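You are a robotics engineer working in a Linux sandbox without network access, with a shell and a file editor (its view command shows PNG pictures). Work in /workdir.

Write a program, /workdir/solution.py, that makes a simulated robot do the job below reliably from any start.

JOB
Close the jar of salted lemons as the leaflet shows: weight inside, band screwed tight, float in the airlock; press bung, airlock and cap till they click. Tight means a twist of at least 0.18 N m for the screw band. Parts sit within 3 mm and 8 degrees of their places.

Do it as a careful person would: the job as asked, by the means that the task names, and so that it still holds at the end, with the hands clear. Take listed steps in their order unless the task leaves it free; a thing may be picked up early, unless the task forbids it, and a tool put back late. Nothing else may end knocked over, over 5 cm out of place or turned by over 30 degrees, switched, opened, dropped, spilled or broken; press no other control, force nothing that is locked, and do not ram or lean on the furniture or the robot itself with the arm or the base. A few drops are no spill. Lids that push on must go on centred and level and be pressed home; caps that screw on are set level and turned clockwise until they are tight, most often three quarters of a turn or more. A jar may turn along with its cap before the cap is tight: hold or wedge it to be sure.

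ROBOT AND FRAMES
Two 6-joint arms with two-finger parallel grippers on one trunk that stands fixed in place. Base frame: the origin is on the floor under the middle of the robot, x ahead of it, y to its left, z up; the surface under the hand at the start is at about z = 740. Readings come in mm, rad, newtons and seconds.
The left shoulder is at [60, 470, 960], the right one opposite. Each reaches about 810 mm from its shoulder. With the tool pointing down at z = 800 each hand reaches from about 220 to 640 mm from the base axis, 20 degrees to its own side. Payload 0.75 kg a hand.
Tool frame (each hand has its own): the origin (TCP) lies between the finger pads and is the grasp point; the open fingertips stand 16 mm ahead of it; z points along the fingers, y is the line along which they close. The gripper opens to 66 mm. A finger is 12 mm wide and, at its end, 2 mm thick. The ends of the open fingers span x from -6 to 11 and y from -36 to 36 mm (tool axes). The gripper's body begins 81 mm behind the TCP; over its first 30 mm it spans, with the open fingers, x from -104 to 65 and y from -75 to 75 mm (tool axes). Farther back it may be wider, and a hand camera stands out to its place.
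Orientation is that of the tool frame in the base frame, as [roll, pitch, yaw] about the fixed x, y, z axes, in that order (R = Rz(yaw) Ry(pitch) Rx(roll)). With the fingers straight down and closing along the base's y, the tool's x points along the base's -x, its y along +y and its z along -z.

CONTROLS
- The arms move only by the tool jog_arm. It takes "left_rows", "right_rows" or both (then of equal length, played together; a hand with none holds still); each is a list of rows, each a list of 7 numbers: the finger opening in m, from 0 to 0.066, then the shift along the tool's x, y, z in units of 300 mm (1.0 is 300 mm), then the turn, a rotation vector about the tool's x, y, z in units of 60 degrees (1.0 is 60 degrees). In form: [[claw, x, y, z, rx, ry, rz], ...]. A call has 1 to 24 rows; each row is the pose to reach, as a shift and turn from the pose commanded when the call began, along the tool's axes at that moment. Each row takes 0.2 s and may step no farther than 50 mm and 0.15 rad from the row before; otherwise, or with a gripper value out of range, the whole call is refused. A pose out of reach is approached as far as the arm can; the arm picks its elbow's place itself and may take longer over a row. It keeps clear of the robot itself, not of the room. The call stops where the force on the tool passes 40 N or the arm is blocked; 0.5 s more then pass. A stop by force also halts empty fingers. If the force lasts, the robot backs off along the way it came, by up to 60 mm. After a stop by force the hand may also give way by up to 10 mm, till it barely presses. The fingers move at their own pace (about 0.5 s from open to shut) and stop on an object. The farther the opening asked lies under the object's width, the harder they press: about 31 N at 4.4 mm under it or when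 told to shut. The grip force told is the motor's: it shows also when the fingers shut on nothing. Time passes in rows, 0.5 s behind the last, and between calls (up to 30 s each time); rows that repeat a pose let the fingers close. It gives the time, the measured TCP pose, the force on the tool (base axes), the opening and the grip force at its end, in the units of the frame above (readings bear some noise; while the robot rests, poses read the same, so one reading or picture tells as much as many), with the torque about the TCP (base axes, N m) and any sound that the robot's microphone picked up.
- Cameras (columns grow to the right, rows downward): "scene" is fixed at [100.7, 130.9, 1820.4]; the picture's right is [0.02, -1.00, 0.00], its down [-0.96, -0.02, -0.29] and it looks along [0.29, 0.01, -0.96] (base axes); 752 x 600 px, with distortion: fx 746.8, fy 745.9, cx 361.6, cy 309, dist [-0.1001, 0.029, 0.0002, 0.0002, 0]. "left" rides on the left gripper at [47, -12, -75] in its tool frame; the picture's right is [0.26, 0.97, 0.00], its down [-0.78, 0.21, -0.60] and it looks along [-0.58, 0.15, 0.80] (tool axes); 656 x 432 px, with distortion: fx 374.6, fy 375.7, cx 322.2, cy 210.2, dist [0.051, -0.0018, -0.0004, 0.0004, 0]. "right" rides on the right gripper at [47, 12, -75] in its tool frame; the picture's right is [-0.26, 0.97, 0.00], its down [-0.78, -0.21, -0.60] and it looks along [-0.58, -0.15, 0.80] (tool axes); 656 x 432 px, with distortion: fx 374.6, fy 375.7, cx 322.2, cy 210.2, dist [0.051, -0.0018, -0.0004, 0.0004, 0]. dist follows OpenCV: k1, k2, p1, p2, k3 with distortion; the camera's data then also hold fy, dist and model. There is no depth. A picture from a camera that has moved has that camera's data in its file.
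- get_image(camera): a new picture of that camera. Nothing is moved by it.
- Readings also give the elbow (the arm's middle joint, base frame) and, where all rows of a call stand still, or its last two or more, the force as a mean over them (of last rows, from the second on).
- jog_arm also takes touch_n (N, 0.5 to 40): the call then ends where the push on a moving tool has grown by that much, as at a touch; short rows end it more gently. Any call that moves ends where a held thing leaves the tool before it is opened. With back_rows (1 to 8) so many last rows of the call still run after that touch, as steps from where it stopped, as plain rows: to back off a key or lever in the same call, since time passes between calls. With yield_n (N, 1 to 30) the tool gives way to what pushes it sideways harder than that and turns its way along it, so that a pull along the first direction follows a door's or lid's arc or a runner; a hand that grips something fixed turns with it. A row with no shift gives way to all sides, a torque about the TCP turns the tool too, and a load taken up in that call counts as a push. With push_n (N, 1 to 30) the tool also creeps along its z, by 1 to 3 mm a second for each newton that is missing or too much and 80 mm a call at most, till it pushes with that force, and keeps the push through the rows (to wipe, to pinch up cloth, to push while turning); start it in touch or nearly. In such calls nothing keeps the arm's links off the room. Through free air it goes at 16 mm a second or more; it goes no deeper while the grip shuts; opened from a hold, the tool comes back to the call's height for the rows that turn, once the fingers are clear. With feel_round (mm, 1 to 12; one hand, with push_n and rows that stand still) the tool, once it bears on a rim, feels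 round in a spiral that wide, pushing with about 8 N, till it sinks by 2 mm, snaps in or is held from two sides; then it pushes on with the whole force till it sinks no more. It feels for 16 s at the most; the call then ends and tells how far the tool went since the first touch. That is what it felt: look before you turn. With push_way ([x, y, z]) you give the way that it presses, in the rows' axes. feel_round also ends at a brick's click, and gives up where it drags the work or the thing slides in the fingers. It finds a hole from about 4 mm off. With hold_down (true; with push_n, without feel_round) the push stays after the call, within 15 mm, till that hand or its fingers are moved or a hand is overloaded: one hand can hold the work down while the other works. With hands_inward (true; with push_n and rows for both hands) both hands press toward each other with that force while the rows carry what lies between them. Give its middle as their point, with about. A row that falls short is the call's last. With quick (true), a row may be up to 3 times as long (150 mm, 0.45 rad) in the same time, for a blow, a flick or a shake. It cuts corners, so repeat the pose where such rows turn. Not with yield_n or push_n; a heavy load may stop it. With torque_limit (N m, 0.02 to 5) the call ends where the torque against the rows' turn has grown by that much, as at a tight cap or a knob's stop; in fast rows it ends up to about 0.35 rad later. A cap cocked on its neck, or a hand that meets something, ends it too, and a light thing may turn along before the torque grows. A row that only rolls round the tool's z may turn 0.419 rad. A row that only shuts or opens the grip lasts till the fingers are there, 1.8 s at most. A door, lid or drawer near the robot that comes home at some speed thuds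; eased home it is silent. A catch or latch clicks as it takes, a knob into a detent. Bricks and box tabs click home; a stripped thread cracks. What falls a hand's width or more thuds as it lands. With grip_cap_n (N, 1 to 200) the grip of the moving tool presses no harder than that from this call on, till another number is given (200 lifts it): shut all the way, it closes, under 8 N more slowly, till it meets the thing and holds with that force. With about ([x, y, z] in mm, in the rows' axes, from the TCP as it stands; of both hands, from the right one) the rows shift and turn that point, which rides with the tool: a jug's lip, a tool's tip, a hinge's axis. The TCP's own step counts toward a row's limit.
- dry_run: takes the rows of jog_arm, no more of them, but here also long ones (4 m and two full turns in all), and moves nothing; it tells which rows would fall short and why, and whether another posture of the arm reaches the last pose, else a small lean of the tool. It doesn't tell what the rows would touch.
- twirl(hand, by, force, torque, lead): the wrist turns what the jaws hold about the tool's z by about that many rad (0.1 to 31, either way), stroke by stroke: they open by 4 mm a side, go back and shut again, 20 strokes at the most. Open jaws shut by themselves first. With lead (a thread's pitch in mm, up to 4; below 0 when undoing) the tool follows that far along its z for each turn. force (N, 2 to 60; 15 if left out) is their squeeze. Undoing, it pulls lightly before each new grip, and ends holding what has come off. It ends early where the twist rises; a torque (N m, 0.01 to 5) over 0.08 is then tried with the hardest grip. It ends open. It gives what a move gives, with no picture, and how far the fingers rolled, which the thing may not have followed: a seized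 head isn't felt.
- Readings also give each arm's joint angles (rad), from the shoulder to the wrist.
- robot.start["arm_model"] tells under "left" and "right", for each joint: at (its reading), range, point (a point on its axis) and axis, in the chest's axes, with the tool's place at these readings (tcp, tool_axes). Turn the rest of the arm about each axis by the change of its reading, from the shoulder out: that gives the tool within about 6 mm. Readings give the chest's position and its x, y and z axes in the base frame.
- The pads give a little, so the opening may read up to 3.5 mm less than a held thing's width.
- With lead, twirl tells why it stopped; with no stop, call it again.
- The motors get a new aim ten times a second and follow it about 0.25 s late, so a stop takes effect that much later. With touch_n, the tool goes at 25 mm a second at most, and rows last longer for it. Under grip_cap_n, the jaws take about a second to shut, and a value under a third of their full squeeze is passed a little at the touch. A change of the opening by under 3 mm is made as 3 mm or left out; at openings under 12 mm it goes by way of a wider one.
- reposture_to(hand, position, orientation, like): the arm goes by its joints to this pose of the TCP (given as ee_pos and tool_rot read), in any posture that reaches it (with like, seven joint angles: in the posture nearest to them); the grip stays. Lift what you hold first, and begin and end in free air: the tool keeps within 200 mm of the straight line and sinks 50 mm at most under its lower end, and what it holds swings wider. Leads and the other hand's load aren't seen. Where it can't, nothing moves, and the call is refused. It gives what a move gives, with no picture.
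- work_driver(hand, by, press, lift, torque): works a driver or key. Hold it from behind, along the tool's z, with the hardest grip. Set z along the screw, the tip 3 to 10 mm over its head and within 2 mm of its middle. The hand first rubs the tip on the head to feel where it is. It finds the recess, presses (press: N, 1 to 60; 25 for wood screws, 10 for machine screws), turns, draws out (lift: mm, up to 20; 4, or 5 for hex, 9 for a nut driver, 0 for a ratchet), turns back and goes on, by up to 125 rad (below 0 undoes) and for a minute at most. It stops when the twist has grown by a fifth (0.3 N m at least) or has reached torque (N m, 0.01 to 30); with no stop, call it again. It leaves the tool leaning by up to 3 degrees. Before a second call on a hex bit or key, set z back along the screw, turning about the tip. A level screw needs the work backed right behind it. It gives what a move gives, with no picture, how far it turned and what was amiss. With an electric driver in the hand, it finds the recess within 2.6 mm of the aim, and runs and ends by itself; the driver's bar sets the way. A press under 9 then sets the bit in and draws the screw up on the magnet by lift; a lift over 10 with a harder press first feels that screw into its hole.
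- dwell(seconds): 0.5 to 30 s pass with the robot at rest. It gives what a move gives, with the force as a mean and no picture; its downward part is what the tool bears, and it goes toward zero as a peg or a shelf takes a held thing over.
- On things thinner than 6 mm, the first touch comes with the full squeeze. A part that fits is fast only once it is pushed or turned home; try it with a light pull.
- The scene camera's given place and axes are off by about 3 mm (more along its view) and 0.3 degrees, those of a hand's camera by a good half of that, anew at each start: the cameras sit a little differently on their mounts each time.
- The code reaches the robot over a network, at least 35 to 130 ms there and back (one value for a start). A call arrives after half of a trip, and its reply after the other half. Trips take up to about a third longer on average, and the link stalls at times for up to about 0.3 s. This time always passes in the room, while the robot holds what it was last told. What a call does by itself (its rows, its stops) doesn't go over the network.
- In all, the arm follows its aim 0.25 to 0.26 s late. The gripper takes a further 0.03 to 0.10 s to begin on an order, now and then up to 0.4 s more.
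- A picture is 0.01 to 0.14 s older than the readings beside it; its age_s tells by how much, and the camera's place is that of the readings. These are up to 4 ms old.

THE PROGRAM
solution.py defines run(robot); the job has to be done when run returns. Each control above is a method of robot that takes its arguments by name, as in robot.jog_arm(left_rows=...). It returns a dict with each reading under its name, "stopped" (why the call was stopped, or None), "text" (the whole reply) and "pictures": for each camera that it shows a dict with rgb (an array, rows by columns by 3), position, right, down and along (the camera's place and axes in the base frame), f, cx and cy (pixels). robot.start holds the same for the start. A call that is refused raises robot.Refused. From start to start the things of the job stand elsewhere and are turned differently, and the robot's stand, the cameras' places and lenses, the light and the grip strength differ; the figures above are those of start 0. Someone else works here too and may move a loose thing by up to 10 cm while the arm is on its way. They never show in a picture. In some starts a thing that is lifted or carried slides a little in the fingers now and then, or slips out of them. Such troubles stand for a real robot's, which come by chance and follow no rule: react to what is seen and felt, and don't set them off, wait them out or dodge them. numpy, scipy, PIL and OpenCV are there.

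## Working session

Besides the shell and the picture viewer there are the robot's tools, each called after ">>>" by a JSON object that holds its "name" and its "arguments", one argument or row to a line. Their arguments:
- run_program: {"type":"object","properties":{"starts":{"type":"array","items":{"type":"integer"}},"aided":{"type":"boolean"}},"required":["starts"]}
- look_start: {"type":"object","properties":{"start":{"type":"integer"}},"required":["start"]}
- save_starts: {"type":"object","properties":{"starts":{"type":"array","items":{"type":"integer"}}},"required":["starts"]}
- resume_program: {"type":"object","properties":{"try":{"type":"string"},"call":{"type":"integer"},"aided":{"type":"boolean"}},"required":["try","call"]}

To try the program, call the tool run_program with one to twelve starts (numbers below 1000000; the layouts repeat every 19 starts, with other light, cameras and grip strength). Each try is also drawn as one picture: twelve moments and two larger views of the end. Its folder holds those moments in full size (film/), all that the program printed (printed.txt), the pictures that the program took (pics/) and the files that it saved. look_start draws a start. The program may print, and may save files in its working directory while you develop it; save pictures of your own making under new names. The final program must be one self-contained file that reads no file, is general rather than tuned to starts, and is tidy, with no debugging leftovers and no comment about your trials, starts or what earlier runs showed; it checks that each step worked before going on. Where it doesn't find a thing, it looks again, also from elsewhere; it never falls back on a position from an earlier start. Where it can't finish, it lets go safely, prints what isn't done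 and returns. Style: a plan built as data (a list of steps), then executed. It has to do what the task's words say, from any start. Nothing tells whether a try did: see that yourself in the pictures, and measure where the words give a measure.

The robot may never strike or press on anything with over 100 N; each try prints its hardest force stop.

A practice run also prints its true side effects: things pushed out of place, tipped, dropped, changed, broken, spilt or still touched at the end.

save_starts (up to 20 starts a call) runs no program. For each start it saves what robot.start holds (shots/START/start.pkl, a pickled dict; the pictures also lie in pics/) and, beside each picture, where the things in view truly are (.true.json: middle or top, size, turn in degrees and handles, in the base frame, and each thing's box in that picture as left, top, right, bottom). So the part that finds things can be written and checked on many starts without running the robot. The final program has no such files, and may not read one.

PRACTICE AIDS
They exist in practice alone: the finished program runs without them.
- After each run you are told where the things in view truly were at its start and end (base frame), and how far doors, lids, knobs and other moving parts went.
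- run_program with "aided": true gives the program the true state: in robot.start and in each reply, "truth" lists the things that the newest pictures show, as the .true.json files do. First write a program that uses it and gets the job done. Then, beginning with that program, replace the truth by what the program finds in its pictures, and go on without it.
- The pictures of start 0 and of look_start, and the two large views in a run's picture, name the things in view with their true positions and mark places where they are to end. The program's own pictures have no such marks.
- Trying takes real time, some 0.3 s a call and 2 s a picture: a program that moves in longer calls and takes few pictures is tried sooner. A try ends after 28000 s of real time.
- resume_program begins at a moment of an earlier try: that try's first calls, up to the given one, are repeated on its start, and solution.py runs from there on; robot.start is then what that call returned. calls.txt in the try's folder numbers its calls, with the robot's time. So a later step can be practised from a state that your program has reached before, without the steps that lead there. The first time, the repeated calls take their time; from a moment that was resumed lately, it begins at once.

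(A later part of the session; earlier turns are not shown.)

```bash
cd /workdir && cat dev/src/50_world.py dev/src/55_stock.py dev/src/60_room.py
```

```text
# ---------------------------------------------------------------- what is known

View = namedtuple("View", "camera q picture")


class World:
    """Estimates the errors of the arms and the cameras together with the poses of the parts.

    An arm's errors: six joint offsets, the turn and shift of its base, and those of its camera.
    The earlier belief (mean, prior) and the sightings made since give the state and its covariance.
    """

    ARM_DOUBT = np.repeat([0.04, 0.005, 3.0, 0.003, 1.2], [6, 3, 3, 3, 3])
    SCENE_DOUBT = np.repeat([0.007, 4.0], 3)

    def __init__(self, start):
        doubts = {"left": self.ARM_DOUBT, "right": self.ARM_DOUBT, "scene": self.SCENE_DOUBT,
                  **dict.fromkeys(SHAPES, np.ones(6))}
        ends = np.cumsum([len(doubt) for doubt in doubts.values()])
        self.index = dict(zip(doubts, np.split(np.arange(ends[-1]), ends[:-1])))
        self.state, self.covariance = np.zeros(ends[-1]), np.diag(np.concatenate(list(doubts.values())) ** 2)
        self.mean, self.prior, self.sightings = self.state.copy(), self.covariance.copy(), []
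        self.placed = []
        self.scene, self.mounts = camera_frame(start["pictures"]["scene"]), {}
        for hand in SIDE:
            tool = chain(hand, read_joints(start, hand))[0]
            axes = tool[:3, :3].T @ camera_frame(start["pictures"][hand])[:3, :3]
            self.mounts[hand] = frame(axes, [47.15, -12.5 * SIDE[hand], -75.5])

    def remove(self, shape):
        self.placed = [other for other in self.placed if other is not shape]
        self.sightings = [sighting for sighting in self.sightings if sighting[1] is not shape]

    def place(self, shape, pose, doubt, on=None):
        """Starts a new belief about a part's pose. If it sits on another part, it moves with that."""
        self.remove(shape)
        self.placed.append(shape)
        index = self.index[shape]
        self.mean[index] = self.state[index] = pose
        for matrix in (self.prior, self.covariance):
            matrix[index] = matrix[self.index[on]] if on else 0
            matrix[:, index] = matrix[:, self.index[on]] if on else 0
            matrix[index, index] += np.square(doubt)

    def place_on_table(self, shape, pose):
        level = abs(pose[5]) > 0.99
        self.place(shape, pose, [100, 100, 0.3, 0.004, 0.004, 0.01] if level else [100, 100, 0.7, 1, 1, 0.02])

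    def unsettle(self, keys, doubt, shift=0.0):
        """Allows for a change that these parts, or the errors of an arm, have in common."""
        index = np.concatenate([self.index[key] for key in keys])
        for values, matrix in ((self.mean, self.prior), (self.state, self.covariance)):
            values[index] += np.tile(shift + np.zeros(len(doubt)), len(keys))
            matrix[np.ix_(index, index)] += np.tile(np.diag(np.square(doubt)), (len(keys), len(keys)))

    def pose(self, shape):
        return self.state[self.index[shape]]

    def parts(self, *left_out):
        return [(shape, self.pose(shape)) for shape in self.placed if shape not in left_out]

    def base(self, hand):
        errors = self.state[self.index[hand]]
        return swing(errors[6:9], shoulder(hand), errors[9:12])

    def offsets(self, hand):
        return self.state[self.index[hand][:6]]

    def tool(self, hand, q):
        """Where the tool truly is when the joints read q."""
        return self.base(hand) @ chain(hand, q + self.offsets(hand))[0]

    def postures(self, hand, tool):
        """The joint readings at which the tool truly is there."""
        return [q - self.offsets(hand) for q in postures(hand, inverse(self.base(hand)) @ tool)]

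    def mount(self, hand):
        errors = self.state[self.index[hand]]
        return swing(errors[12:15], FINGERTIP, errors[15:]) @ self.mounts[hand]

    def camera(self, view):
        """A view's camera frame, and for each of its errors the turn and shift that it causes."""
        def free(axes, pivot):
            return np.block([[axes.T, np.cross(pivot, axes.T)], [0 * axes, axes.T]])

        if view.camera == "scene":
            errors, place = self.state[self.index["scene"]], self.scene[:3, 3]
            return swing(errors[:3], place, errors[3:]) @ self.scene, free(np.eye(3), place)
        hand = view.camera
        tool, axes, points = chain(hand, view.q + self.offsets(hand))
        twists = np.vstack([np.c_[axes, np.cross(points, axes)], free(np.eye(3), shoulder(hand)),
                            free(tool[:3, :3], carry(tool, FINGERTIP))])
        return self.base(hand) @ tool @ self.mount(hand), twists

    def in_view(self, view, *left_out):
        """The parts and their poses in a view's camera frame."""
        to_camera = inverse(self.camera(view)[0])
        return [(shape, carry_pose(to_camera, pose)) for shape, pose in self.parts(*left_out)]

    def linearise(self, view, shape):
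        """A part's pose in a view, its derivatives and the indices of the state that they belong to."""
        camera, twists = self.camera(view)
        pose, axes = self.pose(shape), camera[:3, :3]
        by_errors = -np.c_[(np.cross(twists[:, :3], pose[:3]) + twists[:, 3:]) @ axes,
                           np.cross(twists[:, :3], pose[3:]) @ axes].T
        return (carry_pose(inverse(camera), pose), np.c_[by_errors, np.kron(np.eye(2), axes.T)],
                np.r_[self.index[view.camera], self.index[shape]])

    def predict(self, view, shape):
        """Where a part should show in a view, with the covariance of that."""
        pose, j, index = self.linearise(view, shape)
        return pose, j @ self.covariance[np.ix_(index, index)] @ j.T

    def add(self, view, shape, sighting):
        wobble = spread(0.15 + 0.0012 * np.linalg.norm(sighting.pose[:3]), 0.003)
        self.sightings.append((view, shape, sighting.pose,
                               np.linalg.cholesky(np.linalg.inv(sighting.covariance + wobble)).T))

    def solve(self, tolerances=(12, 6, 3, 3)):
        """Robust least squares, one round for each tolerance (in standard deviations)."""
        earlier = np.linalg.inv(self.prior)
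        for tolerance in tolerances:
            information, pull = earlier.copy(), earlier @ (self.mean - self.state)
            for view, shape, seen, weights in self.sightings:
                pose, j, index = self.linearise(view, shape)
                j, miss = weights @ j, weights @ (seen - pose)
                trust = 1 / (1 + miss @ miss / tolerance ** 2)
                information[np.ix_(index, index)] += trust * j.T @ j
                pull[index] += trust * j.T @ miss
            self.covariance = np.linalg.inv(information)
            self.state = self.state + self.covariance @ pull
            for shape in self.placed:
                self.state[self.index[shape][3:]] = unit(self.pose(shape)[3:])

    def learn(self):
        """Works the sightings into the belief for good."""
        self.solve()
        self.mean, self.prior, self.sightings = self.state.copy(), (self.covariance + self.covariance.T) / 2, []


# ---------------------------------------------------------------- finding parts

def on_the_table(shape, camera, pose):
    """The resting pose, in the base frame, that a sighting stands for."""
    middle, axis = np.split(carry_pose(camera, pose), 2)
    tilt = min(shape.rests, key=lambda rest: abs(rest - np.arccos(np.clip(axis[2], -1, 1))))
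    rest, eye = shape.resting(0, 0, tilt, np.arctan2(axis[1], axis[0])), camera[:3, 3]
    rest[:3] = eye + (middle - eye) * (rest[2] - eye[2]) / min(middle[2] - eye[2], -1)
    return rest


def agree(world, shape, found, gate, least=0.04):
    """Places a part at the free spot that most of the (view, sightings) pairs bear out. True if there is one."""
    spots = [[(s, on_the_table(shape, world.camera(view)[0], s.pose)) for s in sightings if s.quality > FAINT]
             for view, sightings in found]
    best, most = None, least
    for sighting, pose in (pair for pairs in spots for pair in pairs):
        if gate < 20 and any(np.linalg.norm((at - pose)[:2]) < other.radius + 0.3 * shape.radius
                             for other, at in world.parts(shape)):
            continue
        backers = []
        for (view, _), pairs in zip(found, spots):
            near = [s for s, other in pairs
                    if np.linalg.norm(other[:3] - pose[:3]) < gate and other[3:] @ pose[3:] > 0.9]
            backers += [(view, s) for s in near[:1]]
        support = sum((s.quality - FAINT) ** 2 for _, s in backers) + 0.1 * (sighting.quality - FAINT) ** 2
        if support > most:
            best, most = (pose, backers), support
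    if best:
        world.place_on_table(shape, best[0])
        for view, sighting in best[1]:
            world.add(view, shape, sighting)
    return best is not None


def search(world, shape, view, tilts):
    """A calibrated view and the sightings of a part in it."""
    return view, view.picture.search(shape, world.camera(view)[0], 0.012, tilts, world.in_view(view, shape))


def calibrate(world, views):
    """Finds the standing parts in the first pictures and calibrates the arms on them."""
    found = {shape: [(view, view.picture.search(shape, world.camera(view)[0],
                                                0.01 if view.camera == "scene" else 0.06, [0.0]))
                     for view in views] for shape in SHAPES if shape.rests[0] == 0}
    for gate in (70, 25, 12):
        for shape in found:
            world.remove(shape)
        for shape in found:
            agree(world, shape, found[shape], gate)
        world.solve([*(gate / 5 * np.array([8, 4, 2, 1, 1])), 4, 3, 3])


# ---------------------------------------------------------------- what is in the way

# The levels at which the outline has the colour, the turns tried (degrees), the least distance from
# the robot, the margin to add, and how far the front leans back over the whole height.
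Furnishing = namedtuple("Furnishing", "colour levels length width height turns nearest margin slant")
FURNISHINGS = [Furnishing("warm", (0,), 420, 193, 267, range(-30, 31, 2), 480, 2, 130),  # leaflet
               Furnishing("wood", (28,), 124, 56, 28, range(-90, 90, 3), 250, 1, 0),  # drainer
               Furnishing("wood", (12, 60, 120), 48, 48, 182, (0,), 450, 10, 0)]  # salt mill
CELL = 3.0
GRID = np.dstack(np.meshgrid(np.arange(150, 900, CELL), np.arange(-600, 600, CELL), indexing="ij"))


def level_map(world, views, colour, height, blocks=()):
    """The mean of a colour on a level plane, over the views in which no block hides the cell."""
    cells = np.dstack([GRID, np.full(GRID.shape[:2], TABLE + height)])
    total = count = 0
    for view in views:
        picture, camera = view.picture, world.camera(view)[0]
        points = carry(inverse(camera), cells)
        pixels = picture.project(points)
        shown = picture.sample(picture.uncovered, pixels / 4, cv2.BORDER_CONSTANT) * (points[..., 2] > 20)
        for planes in blocks:
            shown *= passes(camera[:3, 3], cells - camera[:3, 3], planes)
        total, count = total + shown * picture.sample(picture.colour(colour), pixels), count + shown
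    return (total / np.maximum(count, 1.5)).astype(np.float32)


def block(place, width, length, height, margin=0.0, slant=0.0):
    """A block that stands on the table, as a convex solid."""
    normals = unit(np.array([(-1, 0, slant / height), (1, 0, 0), (0, 1, 0), (0, -1, 0), UP])) @ place[:3, :3].T
    points = np.array([(-width, 0, 0), (width, 0, 0), (0, length, 0), (0, -length, 0), (0, 0, 2 * height)]) / 2
    return np.c_[normals, (normals * carry(place, points)).sum(1) + margin]


def find_block(world, views, thing, blocks):
    """The block that a furnishing takes up, or None if it doesn't show."""
    tint = np.min([level_map(world, views, thing.colour, level, blocks) for level in thing.levels], axis=0)
    span = int(np.hypot(thing.length, thing.width) / 2 / CELL) + 6
    around = np.dstack(np.mgrid[-span:span + 1, -span:span + 1]) * CELL
    most, place = 0.3, None
    for angle in np.radians(thing.turns):
        outside = (np.abs(around @ turn_z(angle)[:2, :2]) - [thing.width / 2, thing.length / 2]).max(2)
        rim = -outside * np.exp(-(outside / 7) ** 2)
        kernel = sum(sign * part / part.sum() for sign, part in ((1, ramp(rim)), (-1, ramp(-rim)), (0.3, outside < 0)))
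        score = cv2.filter2D(tint, -1, kernel, borderType=cv2.BORDER_REPLICATE) * (GRID[..., 0] > thing.nearest)
        if score.max() > most:
            most, place = score.max(), frame(turn_z(angle), [*GRID.reshape(-1, 2)[score.argmax()], TABLE])
    if place is None:
        return None
    return block(place, thing.width, thing.length, thing.height, thing.margin, thing.slant)


class Room:
    """The table top and the furnishings on and beside it."""

    def __init__(self, world, views):
        table = level_map(world, views, "table", 0)
        on_top = cv2.morphologyEx((table > 0.3).astype(np.uint8), cv2.MORPH_CLOSE, np.ones((33, 33), np.uint8))
        self.inland = cv2.distanceTransform(np.pad(on_top, 1), cv2.DIST_L2, 3)[1:-1, 1:-1] * CELL
        middle = (np.abs(GRID[:, 0, 0] - 420) < 80)
        off_top = (np.median(on_top[middle], axis=0) < 0.5) & (GRID[0, :, 1] < -200)
        edge = GRID[0, off_top, 1].max(initial=-600)
        self.blocks = []
        for thing in FURNISHINGS:
            planes = find_block(world, views, thing, self.blocks)
            if planes is not None:
                self.blocks.append(planes)
        self.blocks.append(block(frame(origin=[650, edge - 250, TABLE]), 400, 400, 255))  # the plant's table

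    def distance(self, points, parts):
        """Distance of each point from the furnishings and from the parts, given as (shape, pose)."""
        distances = [(points @ planes[:, :3].T - planes[:, 3]).max(-1) for planes in self.blocks]
        for shape, pose in parts:
            along = (points - pose[:3]) @ pose[3:]
            off_axis = np.linalg.norm(points - pose[:3] - along[..., None] * pose[3:], axis=-1)
            for radius, low, high in shape.bulk:
                gaps = np.array([off_axis - radius, np.abs(along + (shape.height - low - high) / 2) - (high - low) / 2])
                distances.append(np.linalg.norm(np.maximum(gaps, 0), axis=0) + np.minimum(gaps.max(0), 0))
        return np.min(distances, axis=0)
```

```bash
cd /workdir && cat dev/src/70_motion.py dev/src/75_grasp.py
```

```text
# ---------------------------------------------------------------- moving

def hand_spheres(opening):
    """Rows (x, y, z, radius) that stand for a hand in its tool frame, the fingertips first."""
    rows = [(x, side * (opening / 2 + y), 16 - back, 0.5 + 0.1 * back)
            for back in (0, 7, 15, 25, 38, 52, 66) for side in (1, -1)
            for x in (8 + 0.19 * back, -2 - 0.34 * back) for y in (0.05 * back, 1.9 + 0.4 * back)]
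    rows += [(x, y, -88, 18) for x in (-14, 14) for y in (-64, -32, 0, 32, 64)]
    rows += [(x, y, z, 20) for x, z in ((-92, -104), (-66, -104), (-92, -128), (53, -82)) for y in (-12, 12)]
    rows += [(0, 0, z, 42) for z in (-125, -160, -200)]
    return np.array(rows)


def clearance(room, parts, hand, q, world, opening, load=None):
    """The least gap between an arm, with the (shape, pose in the tool frame) that it holds, and all else."""
    tool, _, joints = chain(hand, q + world.offsets(hand))
    spheres = hand_spheres(opening)
    if load is not None:
        shape, pose = load
        a = np.arange(10) * np.pi / 5
        rims = [np.c_[r * np.cos(a), r * np.sin(a), z - shape.height / 2 + 0 * a]
                for r, *ends in shape.bulk for z in ends]
        rims = carry(shape.facing(pose), np.vstack(rims))
        spheres = np.vstack([spheres, np.c_[rims, np.ones(len(rims))]])
    points = carry(world.base(hand), np.vstack([carry(tool, spheres[:, :3]), np.linspace(joints[2], joints[3], 6)]))
    radii = np.r_[spheres[:, 3], [42] * 6]
    over_table = (points[:, 2] - TABLE - radii) * np.where(radii < 3, 10, 1)
    return min((room.distance(points, parts) - radii).min(), over_table.min())


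def strain(q):
    """How awkward a posture is; infinite if it's out of range."""
    margin = np.minimum(q - JOINT_LOW, JOINT_HIGH - q)
    if margin.min() < 0.1 or q[2] < 0.5:
        return np.inf
    return ((ramp(1 - margin / 0.45) ** 2).sum() + 3 * ramp((1 - q[2]) / 0.5) ** 2
            + 4 * ramp(1 - abs(q[4]) / 0.45) ** 2 + 0.15 * q[3] ** 2 + 0.05 * q[5] ** 2)


class Arm:
    """Moves an arm to true poses, allowing for the sag and the friction of its joints."""

    def __init__(self, robot, world, hand):
        self.robot, self.world, self.hand = robot, world, hand
        self.opening = OPEN
        self.clicks = 0  # push fits heard to snap in, less those heard to pop out again
        self.read(robot.start)
        self.aim = self.q

    def read(self, reply):
        self.q = read_joints(reply, self.hand)
        self.width = reply[self.hand + "_gripper_width"]
        self.reply = reply
        heard = reply.get("text", "").partition("heard:")[2].partition("\n")[0]
        self.clicks += heard.count("snap") + heard.count("click") - heard.count("pop")
        if reply.get("stopped"):
            self.aim = self.q

    @property
    def tool(self):
        return self.world.tool(self.hand, self.q)

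    def nearest(self, tool, q):
        """The posture for a tool pose that follows on from q, or None if that's out of range."""
        options = [q + wrap(option - q) for option in self.world.postures(self.hand, tool)]
        best = min(options, key=lambda option: np.abs(option - q).sum(), default=None)
        return best if options and (best > JOINT_LOW + 0.02).all() and (best < JOINT_HIGH - 0.02).all() else None

    def aims(self, path):
        """The joint commands that lead the arm through these postures."""
        before, aims = self.q, []
        mean, half = joint_lag(self.hand, before)
        drag = np.clip(self.aim - before - mean, -1.5 * half, 1.5 * half)
        for q in path:
            mean, half = joint_lag(self.hand, q)
            drag = np.where(q - before > 0.0006, np.maximum(drag, 0.85 * half), drag)
            drag = np.where(q - before < -0.0006, np.minimum(drag, -0.85 * half), drag)
            aims.append(q + mean + drag)
            before = q
        return aims

    def play(self, aims, **options):
        """Sends joint commands as rows, with more rows in between where they lie far apart."""
        steps, last = [], self.aim
        for aim in aims:
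            change = inverse(chain(self.hand, last)[0]) @ chain(self.hand, aim)[0]
            count = 1 + int(max(np.linalg.norm(change[:3, 3]) / 40, np.linalg.norm(turn_vector(change[:3, :3])) / 0.13))
            steps += list(np.linspace(last, aim, count + 1)[1:])
            last = aim
        for first in range(0, len(steps), 24):
            origin, rows = inverse(chain(self.hand, self.aim)[0]), []
            for self.aim in steps[first:first + 24]:
                change = origin @ chain(self.hand, self.aim)[0]
                rows.append([self.opening / 1000, *(change[:3, 3] / 300), *(turn_vector(change[:3, :3]) * 3 / np.pi)])
            self.read(self.robot.jog_arm(**{self.hand + "_rows": np.array(rows).tolist()}, **options))
            if self.reply["stopped"]:
                break
        return self.reply

    def path(self, goal, pace):
        """Postures along the straight way to a tool pose, at most pace mm apart."""
        start, q, path = self.tool, self.q, []
        shift, rotation = goal[:3, 3] - start[:3, 3], turn_vector(goal[:3, :3] @ start[:3, :3].T)
        count = 1 + int(max(np.linalg.norm(shift) / pace, np.linalg.norm(rotation) / 0.1))
        for share in np.linspace(0, 1, count + 1)[1:]:
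            q = self.nearest(swing(share * rotation, start[:3, 3], share * shift) @ start, q)
            if q is None:
                raise Setback("the arm doesn't reach there")
            path.append(q)
        return path

    def miss(self, goal):
        return carry(self.tool, FINGERTIP) - carry(goal, FINGERTIP)

    def move(self, goal, pace=8.0):
        """Goes straight to a tool pose. Returns by how much it stays off."""
        aims = self.aims(self.path(goal, pace))
        if self.play(aims + aims[-1:])["stopped"]:
            raise Setback(self.reply["stopped"])
        return self.miss(goal)

    def home_in(self, goal, tolerance):
        """Corrects until the fingertips are within the tolerance, mostly by the joints with little friction."""
        miss = self.move(goal)
        for _ in range(8):
            if np.hypot(*miss[:2]) > 3.5 or abs(miss[2]) > 2.5:
                miss = self.move(goal)
            elif np.hypot(*miss[:2]) > tolerance:
                j = jacobian(self.hand, self.q) * [1, 0, 0, 1, 1, 0]
                j = (j[:3] + np.cross(j[3:].T, self.tool[:3, :3] @ FINGERTIP).T)[:2]
                self.play(self.aims([self.q - j.T @ np.linalg.solve(j @ j.T + 40 ** 2 * np.eye(2), miss[:2])]) * 2)
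                miss = self.miss(goal)

    def lower(self, goal):
        """Goes down to a tool pose, and asks for more if it stays short. Returns by how much it still does."""
        short = self.move(goal, 4)[2]
        if short > 1.5:
            self.move(raised(goal, -min(short, 3)), 4)
        return self.miss(goal)[2]

    def swing_to(self, q, splits=3):
        """Goes to a posture by the joints, in shorter legs if the robot refuses the whole way."""
        aim = self.aims([q])[0]
        tool = chain(self.hand, aim)[0]
        try:
            reply = self.robot.reposture_to(
                hand=self.hand, position=tool[:3, 3].tolist(), like=np.insert(aim, 2, 0).tolist(),
                orientation=Rotation.from_matrix(tool[:3, :3]).as_euler("xyz").tolist())
        except self.robot.Refused as refusal:
            if not splits:
                raise Setback(f"the arm finds no way ({refusal})") from refusal
            for stop in ((self.q + q) / 2, q):
                self.swing_to(stop, splits - 1)
            return
        self.aim = aim
        self.read(reply)
        if reply["stopped"]:
            raise Setback(reply["stopped"])

    def grip(self, opening, **options):
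        if opening != self.opening:
            self.opening = opening
            self.play([self.aim] * 3, **options)

    def give(self, q, force, point):
        """The extra joint commands that make a point of the hand push with this force."""
        lever = point - self.world.tool(self.hand, q)[:3, 3]
        return jacobian(self.hand, q).T @ np.r_[force, np.cross(lever, force)] / 1000 / STIFFNESS

    def press(self, goal, force, point):
        """Pushes a point straight down, with a force that would be left if the tool reached the goal."""
        q = self.nearest(goal, self.q)
        aim = q + joint_lag(self.hand, q)[0] + self.give(q, -force * UP, point)
        return self.play([*np.linspace(self.aim, aim, 7)[1:], aim])


# ---------------------------------------------------------------- choosing a grasp

PINCH = np.array([3.0, 0.0, 12.0])  # the point of the tool frame that lies on a held part's axis
BLOCKED = 10.0  # the cost of a stance in which the arm would touch something

# A part is this wide between the fingers, whose tips stay above the floor (a height over its foot).
# The leans are angles between the fingers and its axis, in degrees. At the best lean the camera has
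# a good view of the part and its seat. Some grips can't seat the part.
Grip = namedtuple("Grip", "width floor leans best force seats", defaults=[None, 200, True])
FROM_ABOVE = tuple(range(-48, 49, 8))
FROM_THE_SIDE = (-60, -70, -80, -90)
FROM_ANYWHERE = (60, 75, 90, 105, 120, 128, 136, -60, -75, -90, -105, -120, -128, -136)

Stance = namedtuple("Stance", "cost hand grip lean heading q opening")


def in_fingers(shape, grip, lean):
    """The pose, in the tool frame, of a part that is held with this grip and lean."""
    axis = tool_axes(0, lean)[2]
    return np.r_[PINCH + axis * (shape.height / 2 - grip.floor - 6 - 3 * abs(np.sin(lean))), axis]


def holding(held, pose, heading):
    """The tool frame, turned to a heading about the part's axis, that brings a held part to a pose."""
    def own(part, side):
        side = unit(side - part[3:] * (part[3:] @ side))
        return frame(np.c_[np.cross(side, part[3:]), side, part[3:]], part[:3])

    across = np.array([0.0, 1.0, 0.0])
    place = own(pose, np.cross(UP, pose[3:]) if abs(pose[5]) < 0.9 else across)
    return place @ frame(turn_z(heading)) @ inverse(own(held, across))


def grasp(shape, pose, stance):
    return holding(in_fingers(shape, stance.grip, stance.lean), pose, stance.heading)


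def best_stance(world, room, parts, hand, grip, held, pose, rise):
    """The best way for a hand to have a held part in a pose and rise by that much, or None."""
    options, lean = [], np.arctan2(-held[3], -held[5])
    for heading in np.arange(36) * np.pi / 18:
        tool = holding(held, pose, heading)
        if tool[2, 2] < 0.1:
            for pair in zip(world.postures(hand, tool), world.postures(hand, raised(tool, rise))):
                if np.abs(pair[1] - pair[0]).max() < 0.6:
                    options += [(max(map(strain, pair)) + extra, heading, pair, min(grip.width + spare, OPEN))
                                for spare, extra in ((16, 0.0), (9, 1.0))]
    best = None
    for cost, heading, pair, opening in sorted(options, key=lambda option: option[0]):
        if cost >= (best.cost if best else BLOCKED):
            break
        gap = min(clearance(room, parts, hand, q, world, opening) for q in pair)
        cost += 3 * max(0, 1 - gap / 12) ** 2 + BLOCKED * (gap < 0)
        if best is None or cost < best.cost:
            best = Stance(cost, hand, grip, lean, heading, pair[0], opening)
    return best


def effort(stance):
    """A stance's cost, and more the farther it is from the best lean."""
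    return stance.cost + (0 if stance.grip.best is None else ((np.degrees(stance.lean) - stance.grip.best) / 30) ** 2)


def best_transfer(takes, puts):
    """Of two lists of stances, the best pair with the same hold on the part: (cost, take, put)."""
    pairs = [(effort(take) + put.cost, take, put) for take in takes for put in puts if take[1:4] == put[1:4]]
    return min(pairs, key=lambda pair: pair[0], default=(np.inf, None, None))
```

```bash
cd /workdir && cat dev/src/80_work.py dev/src/83_hands.py
```

```text
# ---------------------------------------------------------------- looking and moving about

# Tool poses for the left hand, mirrored for the right: x, y, z, heading and lean.
PARK = (270, 440, 1040, -0.3, 0.0)
LOOKOUTS = [(350, 330, 980, 0.0, -0.1), (320, 120, 980, 0.0, -0.1), (300, 200, 970, -0.9, 0.1),
            (500, 260, 990, -1.8, 0.0)]

Load = namedtuple("Load", "shape pose arm stance uses", defaults=[0])  # the pose is in the tool frame


class Workplace:
    """The robot at the table: what it knows, how it looks and how it gets about."""

    def __init__(self, robot):
        self.robot = robot
        self.world = World(robot.start)
        self.arms = {hand: Arm(robot, self.world, hand) for hand in SIDE}
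        self.room = None
        self.load = None

    def view(self, camera, data):
        if camera == "scene":
            return View(camera, None, Picture(data))
        arm = self.arms[camera]
        return View(camera, arm.q, Picture(data, self.world.mount(camera), arm.width))

    def look(self, camera):
        return self.view(camera, self.robot.get_image(camera=camera)["pictures"][camera])

    def carried(self, arm):
        """The shape that an arm carries and its pose in the tool frame, or None."""
        return self.load[:2] if self.load and self.load.arm is arm else None

    def others(self, view, shape):
        """What may hide a part in a view."""
        others = self.world.in_view(view, shape)
        if self.carried(self.arms.get(view.camera)):
            others.append((self.load.shape, carry_pose(inverse(view.picture.mount), self.load.pose)))
        return others

    def in_sight(self, view, shape):
        """The share of a part's outline that should show in a view."""
        pose = self.world.predict(view, shape)[0]
        return view.picture.outline(shape, pose, self.others(view, shape))[4] if pose[2] > 40 else 0.0

    def measure(self, view, shape, doubts):
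        """Measures a part within one of these doubts of where it's believed to be. Returns the sighting."""
        if self.in_sight(view, shape) < 0.2:
            return None
        pose, covariance = self.world.predict(view, shape)
        sighting = view.picture.recognise(shape, [(pose, 2 * covariance + doubt) for doubt in doubts],
                                          self.others(view, shape))
        if sighting:
            self.world.add(view, shape, sighting)
        return sighting

    def inspect(self, arm, shapes, slack=1.0):
        """Measures parts from where a hand is. Returns the view and the parts that it shows."""
        view, seen = self.look(arm.hand), []
        self.world.unsettle([arm.hand], np.repeat([0.001, 0.0, 0.3, 0.0], [6, 3, 3, 6]))
        for shape in shapes:
            if self.measure(view, shape, [spread(0.5 if seen else slack, 0.02)]):
                seen.append(shape)
                self.world.solve((6, 3))
        self.world.learn()
        return view, seen

    def lookout(self, hand, place, rise=0):
        x, y, z, heading, lean = place
        tool = frame(tool_axes(heading * SIDE[hand], lean), [x, y * SIDE[hand], z + rise])
        return min(self.world.postures(hand, tool), key=lambda q: abs(q[3]))

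    def survey(self):
        """Finds the parts and the furnishings, and calibrates the arms."""
        for hand, arm in self.arms.items():
            arm.swing_to(self.lookout(hand, PARK))
        views = [self.look("scene")]
        for hand, arm in self.arms.items():
            for place in LOOKOUTS:
                arm.swing_to(self.lookout(hand, place))
                views.append(self.look(hand))
            arm.swing_to(self.lookout(hand, PARK))
        self.take_stock(views)

    def take_stock(self, views):
        world = self.world
        calibrate(world, views)
        for shape in SHAPES:
            if shape not in world.placed:
                agree(world, shape, [search(world, shape, view, shape.rests[:1]) for view in views], 12)
                world.solve()
        world.sightings = []
        for view, shape in product(views, world.placed):
            self.measure(view, shape, [spread(1.5, 0.02)])
        world.learn()
        self.room = Room(world, views)

    def search_from(self, arm, q, shape):
        self.take_turn(arm.hand).grip(OPEN)
        self.travel(arm, q)
        return search(self.world, shape, self.look(arm.hand), shape.rests)

    def outlooks(self, spot):
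        """Two arms and postures from which a hand's camera has a spot in full view, from different sides."""
        options = []
        for arm, heading, lean in product(self.arms.values(), np.arange(8) * np.pi / 4, (-0.6, -0.3, 0, 0.3, 0.6)):
            axes = tool_axes(heading, lean)
            for q in self.world.postures(arm.hand, frame(axes, spot - axes @ [-30, 0, 110])):
                if strain(q) < 4 and self.gap(arm, q) > 20:
                    options.append((strain(q) + lean ** 2, heading, arm, q))
        options.sort(key=lambda option: option[0])
        others = [option for option in options if np.cos(option[1] - options[0][1]) < 0.5]
        return [option[2:] for option in options[:1] + others[:1]]

    def seek(self, shape):
        """Searches the table for a part from more and more places, and goes close to what looks like it."""
        world = self.world
        arms = sorted(self.arms.values(), key=lambda arm: -SIDE[arm.hand] * world.pose(shape)[1])
        places = [(arm, self.lookout(arm.hand, place, 25)) for arm, place in product(arms, LOOKOUTS)
                  if not self.carried(arm)]
        for arm in arms:
            self.park(arm)
        found = [search(world, shape, self.look("scene"), shape.rests)]
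        while True:
            if agree(world, shape, found, 12, 0.04 if places else 0.01):
                if shape is JAR:
                    break
                spot = world.pose(shape)[:3].copy()
                world.remove(shape)
                if agree(world, shape, [self.search_from(*outlook, shape) for outlook in self.outlooks(spot)], 12):
                    break
                found = [(view, [s for s in sightings if np.linalg.norm(
                    on_the_table(shape, world.camera(view)[0], s.pose)[:3] - spot) > 25]) for view, sightings in found]
            elif places:
                found.append(self.search_from(*places.pop(0), shape))
            else:
                raise Lost(f"the {shape.name} isn't to be seen")
        world.learn()

    def gap(self, arm, q):
        return clearance(self.room, self.world.parts(), arm.hand, q, self.world, arm.width, self.carried(arm))

    def above(self, arm, q, height):
        """A posture this much higher, drawn towards the shoulder if need be."""
        tool = self.world.tool(arm.hand, q)
        for inward in (0.0, 0.1, 0.2, 0.3):
            shift = height * UP + inward * (shoulder(arm.hand) - tool[:3, 3]) * [1, 1, 0]
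            higher = arm.nearest(frame(origin=shift) @ tool, q)
            if higher is not None and strain(higher) < np.inf and np.abs(higher - q).max() < 1.5:
                return higher
        return q

    def travel(self, arm, goal):
        """Goes to a posture by the shortest of some ways that keeps off the table and clear of everything."""
        def lifted(q, extra):
            height = extra + max(0, TABLE + 105 - self.world.tool(arm.hand, q)[2, 3])
            return [self.above(arm, q, height)] if height > 10 else []

        def worst(a, b):
            """The least gap on a leg; at its own ends the way needn't be any clearer than they are."""
            stops = np.linspace(a, b, 4 + int(np.abs(b - a) @ [30, 30, 25, 12, 12, 8]))
            return min(self.gap(arm, q) + sum(excuse * ramp(1 - np.linalg.norm(q - end) / 0.3) for end, excuse in ends)
                       for q in stops)

        if goal is None:
            raise Setback("the arm doesn't reach there")
        if self.gap(arm, arm.q) < 25:
            arm.move(self.world.tool(arm.hand, max((self.above(arm, arm.q, height) for height in range(0, 100, 20)),
                                                   key=lambda q: min(self.gap(arm, q), 25))))
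        ends, best = [(q, max(0, 25 - self.gap(arm, q))) for q in (arm.q, goal)], (-np.inf,)
        for first, second in sorted(product((0, 60, 130, 220), repeat=2), key=sum):
            way = lifted(arm.q, first) + lifted(goal, second) + [goal]
            least = min(worst(a, b) for a, b in zip([arm.q] + way, way))
            if least > best[0]:
                best = least, way
            if least > 20:
                break
        for q in best[1]:
            arm.swing_to(q)
        return best[0]

    def park(self, arm):
        q = self.lookout(arm.hand, PARK)
        if np.abs(q - arm.q).max() > 0.1:
            self.travel(arm, q)

    def take_turn(self, hand):
        """Gets the other arm out of the way and gives this one."""
        for arm in self.arms.values():
            if arm.hand != hand:
                self.park(arm)
        return self.arms[hand]

    def vantages(self, arm, tool, q, shapes, slant):
        """Postures near a tool pose from which the hand's camera sees these parts well, from different sides.

        The view should be about as slanting as given.
        """
        view = self.view(arm.hand, self.robot.start["pictures"][arm.hand])
        spot = self.world.pose(shapes[0])[:3] * [1, 1, 0] + max(self.world.pose(shapes[0])[2], TABLE + 130) * UP
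        options, used = [], []
        for shift in product((-80, -40, 0, 40, 80), (-80, -40, 0, 40, 80), (0, 30)):
            for nod, spin in [(0, 0), (0.3, 0), (0.6, 0), (-0.3, 0), (0, 1.3), (0, -1.3), (0, 2.6), (0, -2.6)]:
                pose = frame(origin=shift) @ tool @ frame(turn_y(nod) @ turn_z(spin))
                ray = unit(carry(pose, view.picture.mount[:3, 3]) - spot)
                options.append((np.linalg.norm(shift) / 150 + 2 * abs(nod) + 0.5 * abs(spin)
                                + ((np.arccos(ray[2]) - slant) / 0.4) ** 2, ray, pose))
        for _ in range(3):
            least, best = np.inf, None
            for cost, ray, pose in sorted(options, key=lambda option: option[0]):
                cost += sum(30 * ramp(ray @ other - 0.9) for other in used)
                near = arm.nearest(pose, q) if cost < least else None
                if near is not None and strain(near) < 6:
                    cost -= np.log(np.mean([self.in_sight(view._replace(q=near), shape) for shape in shapes]) + 0.01)
                    if cost < least and self.gap(arm, near) > 12:
                        least, best = cost, (ray, near)
            if best:
                used.append(best[0])
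                yield best[1]


# ---------------------------------------------------------------- taking parts and setting them down

def rough(width, floor, force=200):
    """The grip that takes up a part that has fallen over."""
    return Grip(width, floor, FROM_ANYWHERE, 0, force, seats=False)


GRIPS = {WEIGHT: [Grip(14, 9.5, FROM_ABOVE, -8), rough(40, -4.5)],
         LID: [Grip(25, 8.5, FROM_ABOVE, -8), rough(51.5, -2.0)],
         BAND: [Grip(58.5, 2.0, FROM_ABOVE, -8), rough(58.5, -1.0)],
         BUNG: [Grip(23, 9.5, FROM_ABOVE, 12, force=6), rough(23, 4.0, 6)],
         CUP: [Grip(32, 22.0, FROM_THE_SIDE), Grip(32, 32.0, FROM_THE_SIDE), Grip(8, -2.2, (115, -115), seats=False)],
         FLOAT: [Grip(18, 22.0, FROM_ABOVE, 12), rough(18, 7.0)],
         CAP: [Grip(38.7, 1.0, FROM_ABOVE, 8), rough(38.7, -4.0)]}


class Hands(Workplace):
    """Handling of loose parts."""

    def stances(self, shape, pose, grips, rise, left_out=(), hands=SIDE):
        parts = self.world.parts(shape, *left_out)
        found = [best_stance(self.world, self.room, parts, hand, grip, in_fingers(shape, grip, np.radians(lean)),
                             pose, rise) for hand, grip in product(hands, grips) for lean in grip.leans]
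        return [stance for stance in found if stance]

    def stances_as_held(self, pose, rise, left_out=()):
        """The stance, if there is one, that brings the load to a pose with the hold that it has."""
        _, held, arm, taken, _ = self.load
        stance = best_stance(self.world, self.room, self.world.parts(*left_out), arm.hand, taken.grip, held, pose, rise)
        return [stance] if stance else []

    def confirm(self, arm, shape, company):
        """Measures a part from close by, and forgets its place if it isn't there."""
        world = self.world
        view = self.inspect(arm, company, 2.0)[0]
        pose = world.pose(shape).copy()
        sighting = self.measure(view, shape, [spread(2, 0.02), spread(5, 0.13)])
        if not sighting:
            world.remove(shape)
            raise Setback(f"the {shape.name} isn't where it was")
        world.unsettle([shape], [2, 2, 0, 0.1, 0.1, 0] if abs(pose[5]) < 0.9 else [2, 2, 0, 0, 0, 0])
        world.learn()

    def take_hold(self, shape, stance, company=()):
        """Looks at a part from close by and closes the fingers on it. Returns the load that it makes."""
        arm, world = self.take_turn(stance.hand), self.world

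        def goal():
            return grasp(shape, world.pose(shape), stance)

        pose = world.pose(shape)
        rise = pose[2] + shape.depth(np.arccos(np.clip(-pose[5], -1, 1))) + 12 - carry(goal(), FINGERTIP)[2]
        arm.grip(stance.opening)
        self.travel(arm, arm.nearest(raised(goal(), rise + 10), stance.q))
        for height in (rise, rise - 4):
            arm.move(raised(goal(), height))
            self.confirm(arm, shape, company)
        arm.home_in(raised(goal(), rise - 7), 1.2)
        arm.move(raised(goal(), 4))
        if arm.lower(goal()) > 3:
            raise Setback("the fingers are in touch with something")
        pose = carry_pose(inverse(arm.tool), world.pose(shape)) * [1, 0, 1, 1, 0, 1]
        arm.grip(0.0, grip_cap_n=stance.grip.force)
        load = Load(shape, np.r_[pose[:3], unit(pose[3:])], arm, stance)
        if not self.holds(load):
            raise Setback(f"the fingers didn't get the {shape.name}")
        return load

    @staticmethod
    def holds(load):
        return 0.6 * load.stance.grip.width - 1 < load.arm.width < load.stance.grip.width + 2

    def pick(self, shape, stance, company=()):
        self.load = self.take_hold(shape, stance, company)
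        self.world.remove(shape)
        arm = self.load.arm
        arm.move(raised(arm.tool, 35))
        self.measure_load(self.look(arm.hand))

    def measure_load(self, view):
        """Measures how the load sits in the fingers, where it may have slid or swung."""
        shape, pose, arm, stance, _ = self.load
        if not self.holds(self.load):
            raise Setback(f"the {shape.name} has slipped out")
        to_camera = inverse(view.picture.mount)
        shape = shape.squashed(to_camera[:3, 1], min(1.0, (arm.width + 2) / stance.grip.width))
        both = np.kron(np.eye(2), to_camera[:3, :3])
        sighting = view.picture.recognise(shape, [
            (carry_pose(to_camera, pose), both @ np.diag(np.square([shift, 0.7, shift, tilt, 0.03, tilt])) @ both.T)
            for shift, tilt in ((1.5, 0.08), (4, 0.2))])
        if sighting:
            self.load = self.load._replace(pose=carry_pose(view.picture.mount, sighting.pose))

    def holding_at(self, stance, pose):
        return holding(self.load.pose, pose, stance.heading)

    def let_go(self, load, rise):
        arm = load.arm
        arm.move(arm.tool)
        arm.grip(min(OPEN, max(12.0, load.stance.grip.width + 8)))
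        self.load = None
        arm.move(raised(arm.tool, rise))

    def free_spots(self, shape):
        """Some places on the table with room round them and within easy reach, the best first."""
        cells = GRID[::5, ::5].reshape(-1, 2)
        room = self.room.distance(np.c_[cells, np.full(len(cells), TABLE + 10)], self.world.parts(shape))
        room = np.minimum(room, self.room.inland[::5, ::5].ravel() - 20) - shape.size
        score = np.where(room > 10, np.minimum(room, 45) - 0.1 * np.linalg.norm(cells - [400, 0], axis=1), -np.inf)
        for _ in range(10):
            if score.max() > -np.inf:
                spot = cells[score.argmax()]
                score[np.linalg.norm(cells - spot, axis=1) < 50] = -np.inf
                yield spot

    def set_down(self, onward=lambda pose: 0.0):
        """Sets the load on the table, where the cost of taking it onward is low, or else so that it falls upright."""
        shape, arm, best = self.load.shape, self.load.arm, (np.inf,)
        for tilt, spot in product([*shape.rests, 0.5, 0.8, 1.1, 1.3], list(self.free_spots(shape))):
            if best[0] < (4 if tilt in shape.rests else 7 + tilt):
                break
            poses = [shape.resting(*spot, tilt, heading)
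                     for heading in np.arange(8 if np.sin(tilt) > 0.1 else 1) * np.pi / 4]
            options = [(stance.cost, stance, pose) for pose in poses for stance in self.stances_as_held(pose, 40)]
            cost, stance, pose = min(options, key=lambda option: option[0], default=(np.inf, None, None))
            if cost < min(best[0], BLOCKED):
                cost += min(onward(pose), BLOCKED + tilt) if tilt in shape.rests else 5 + tilt
                best = min(best, (cost, stance, pose, tilt), key=lambda option: option[0])
        if best[0] == np.inf:
            raise Setback(f"there's no room for the {shape.name}")
        _, stance, pose, tilt = best
        self.travel(arm, arm.nearest(raised(self.holding_at(stance, pose), 30), stance.q))
        self.measure_load(self.look(arm.hand))
        arm.move(raised(self.holding_at(stance, pose), 6))
        arm.move(self.holding_at(stance, pose), 2)
        self.world.place(shape, carry_pose(arm.tool, self.load.pose), [3, 3, 1, 0.05, 0.05, 0.05])
        self.let_go(self.load, 30)
        if tilt not in shape.rests:
            self.world.remove(shape)
```

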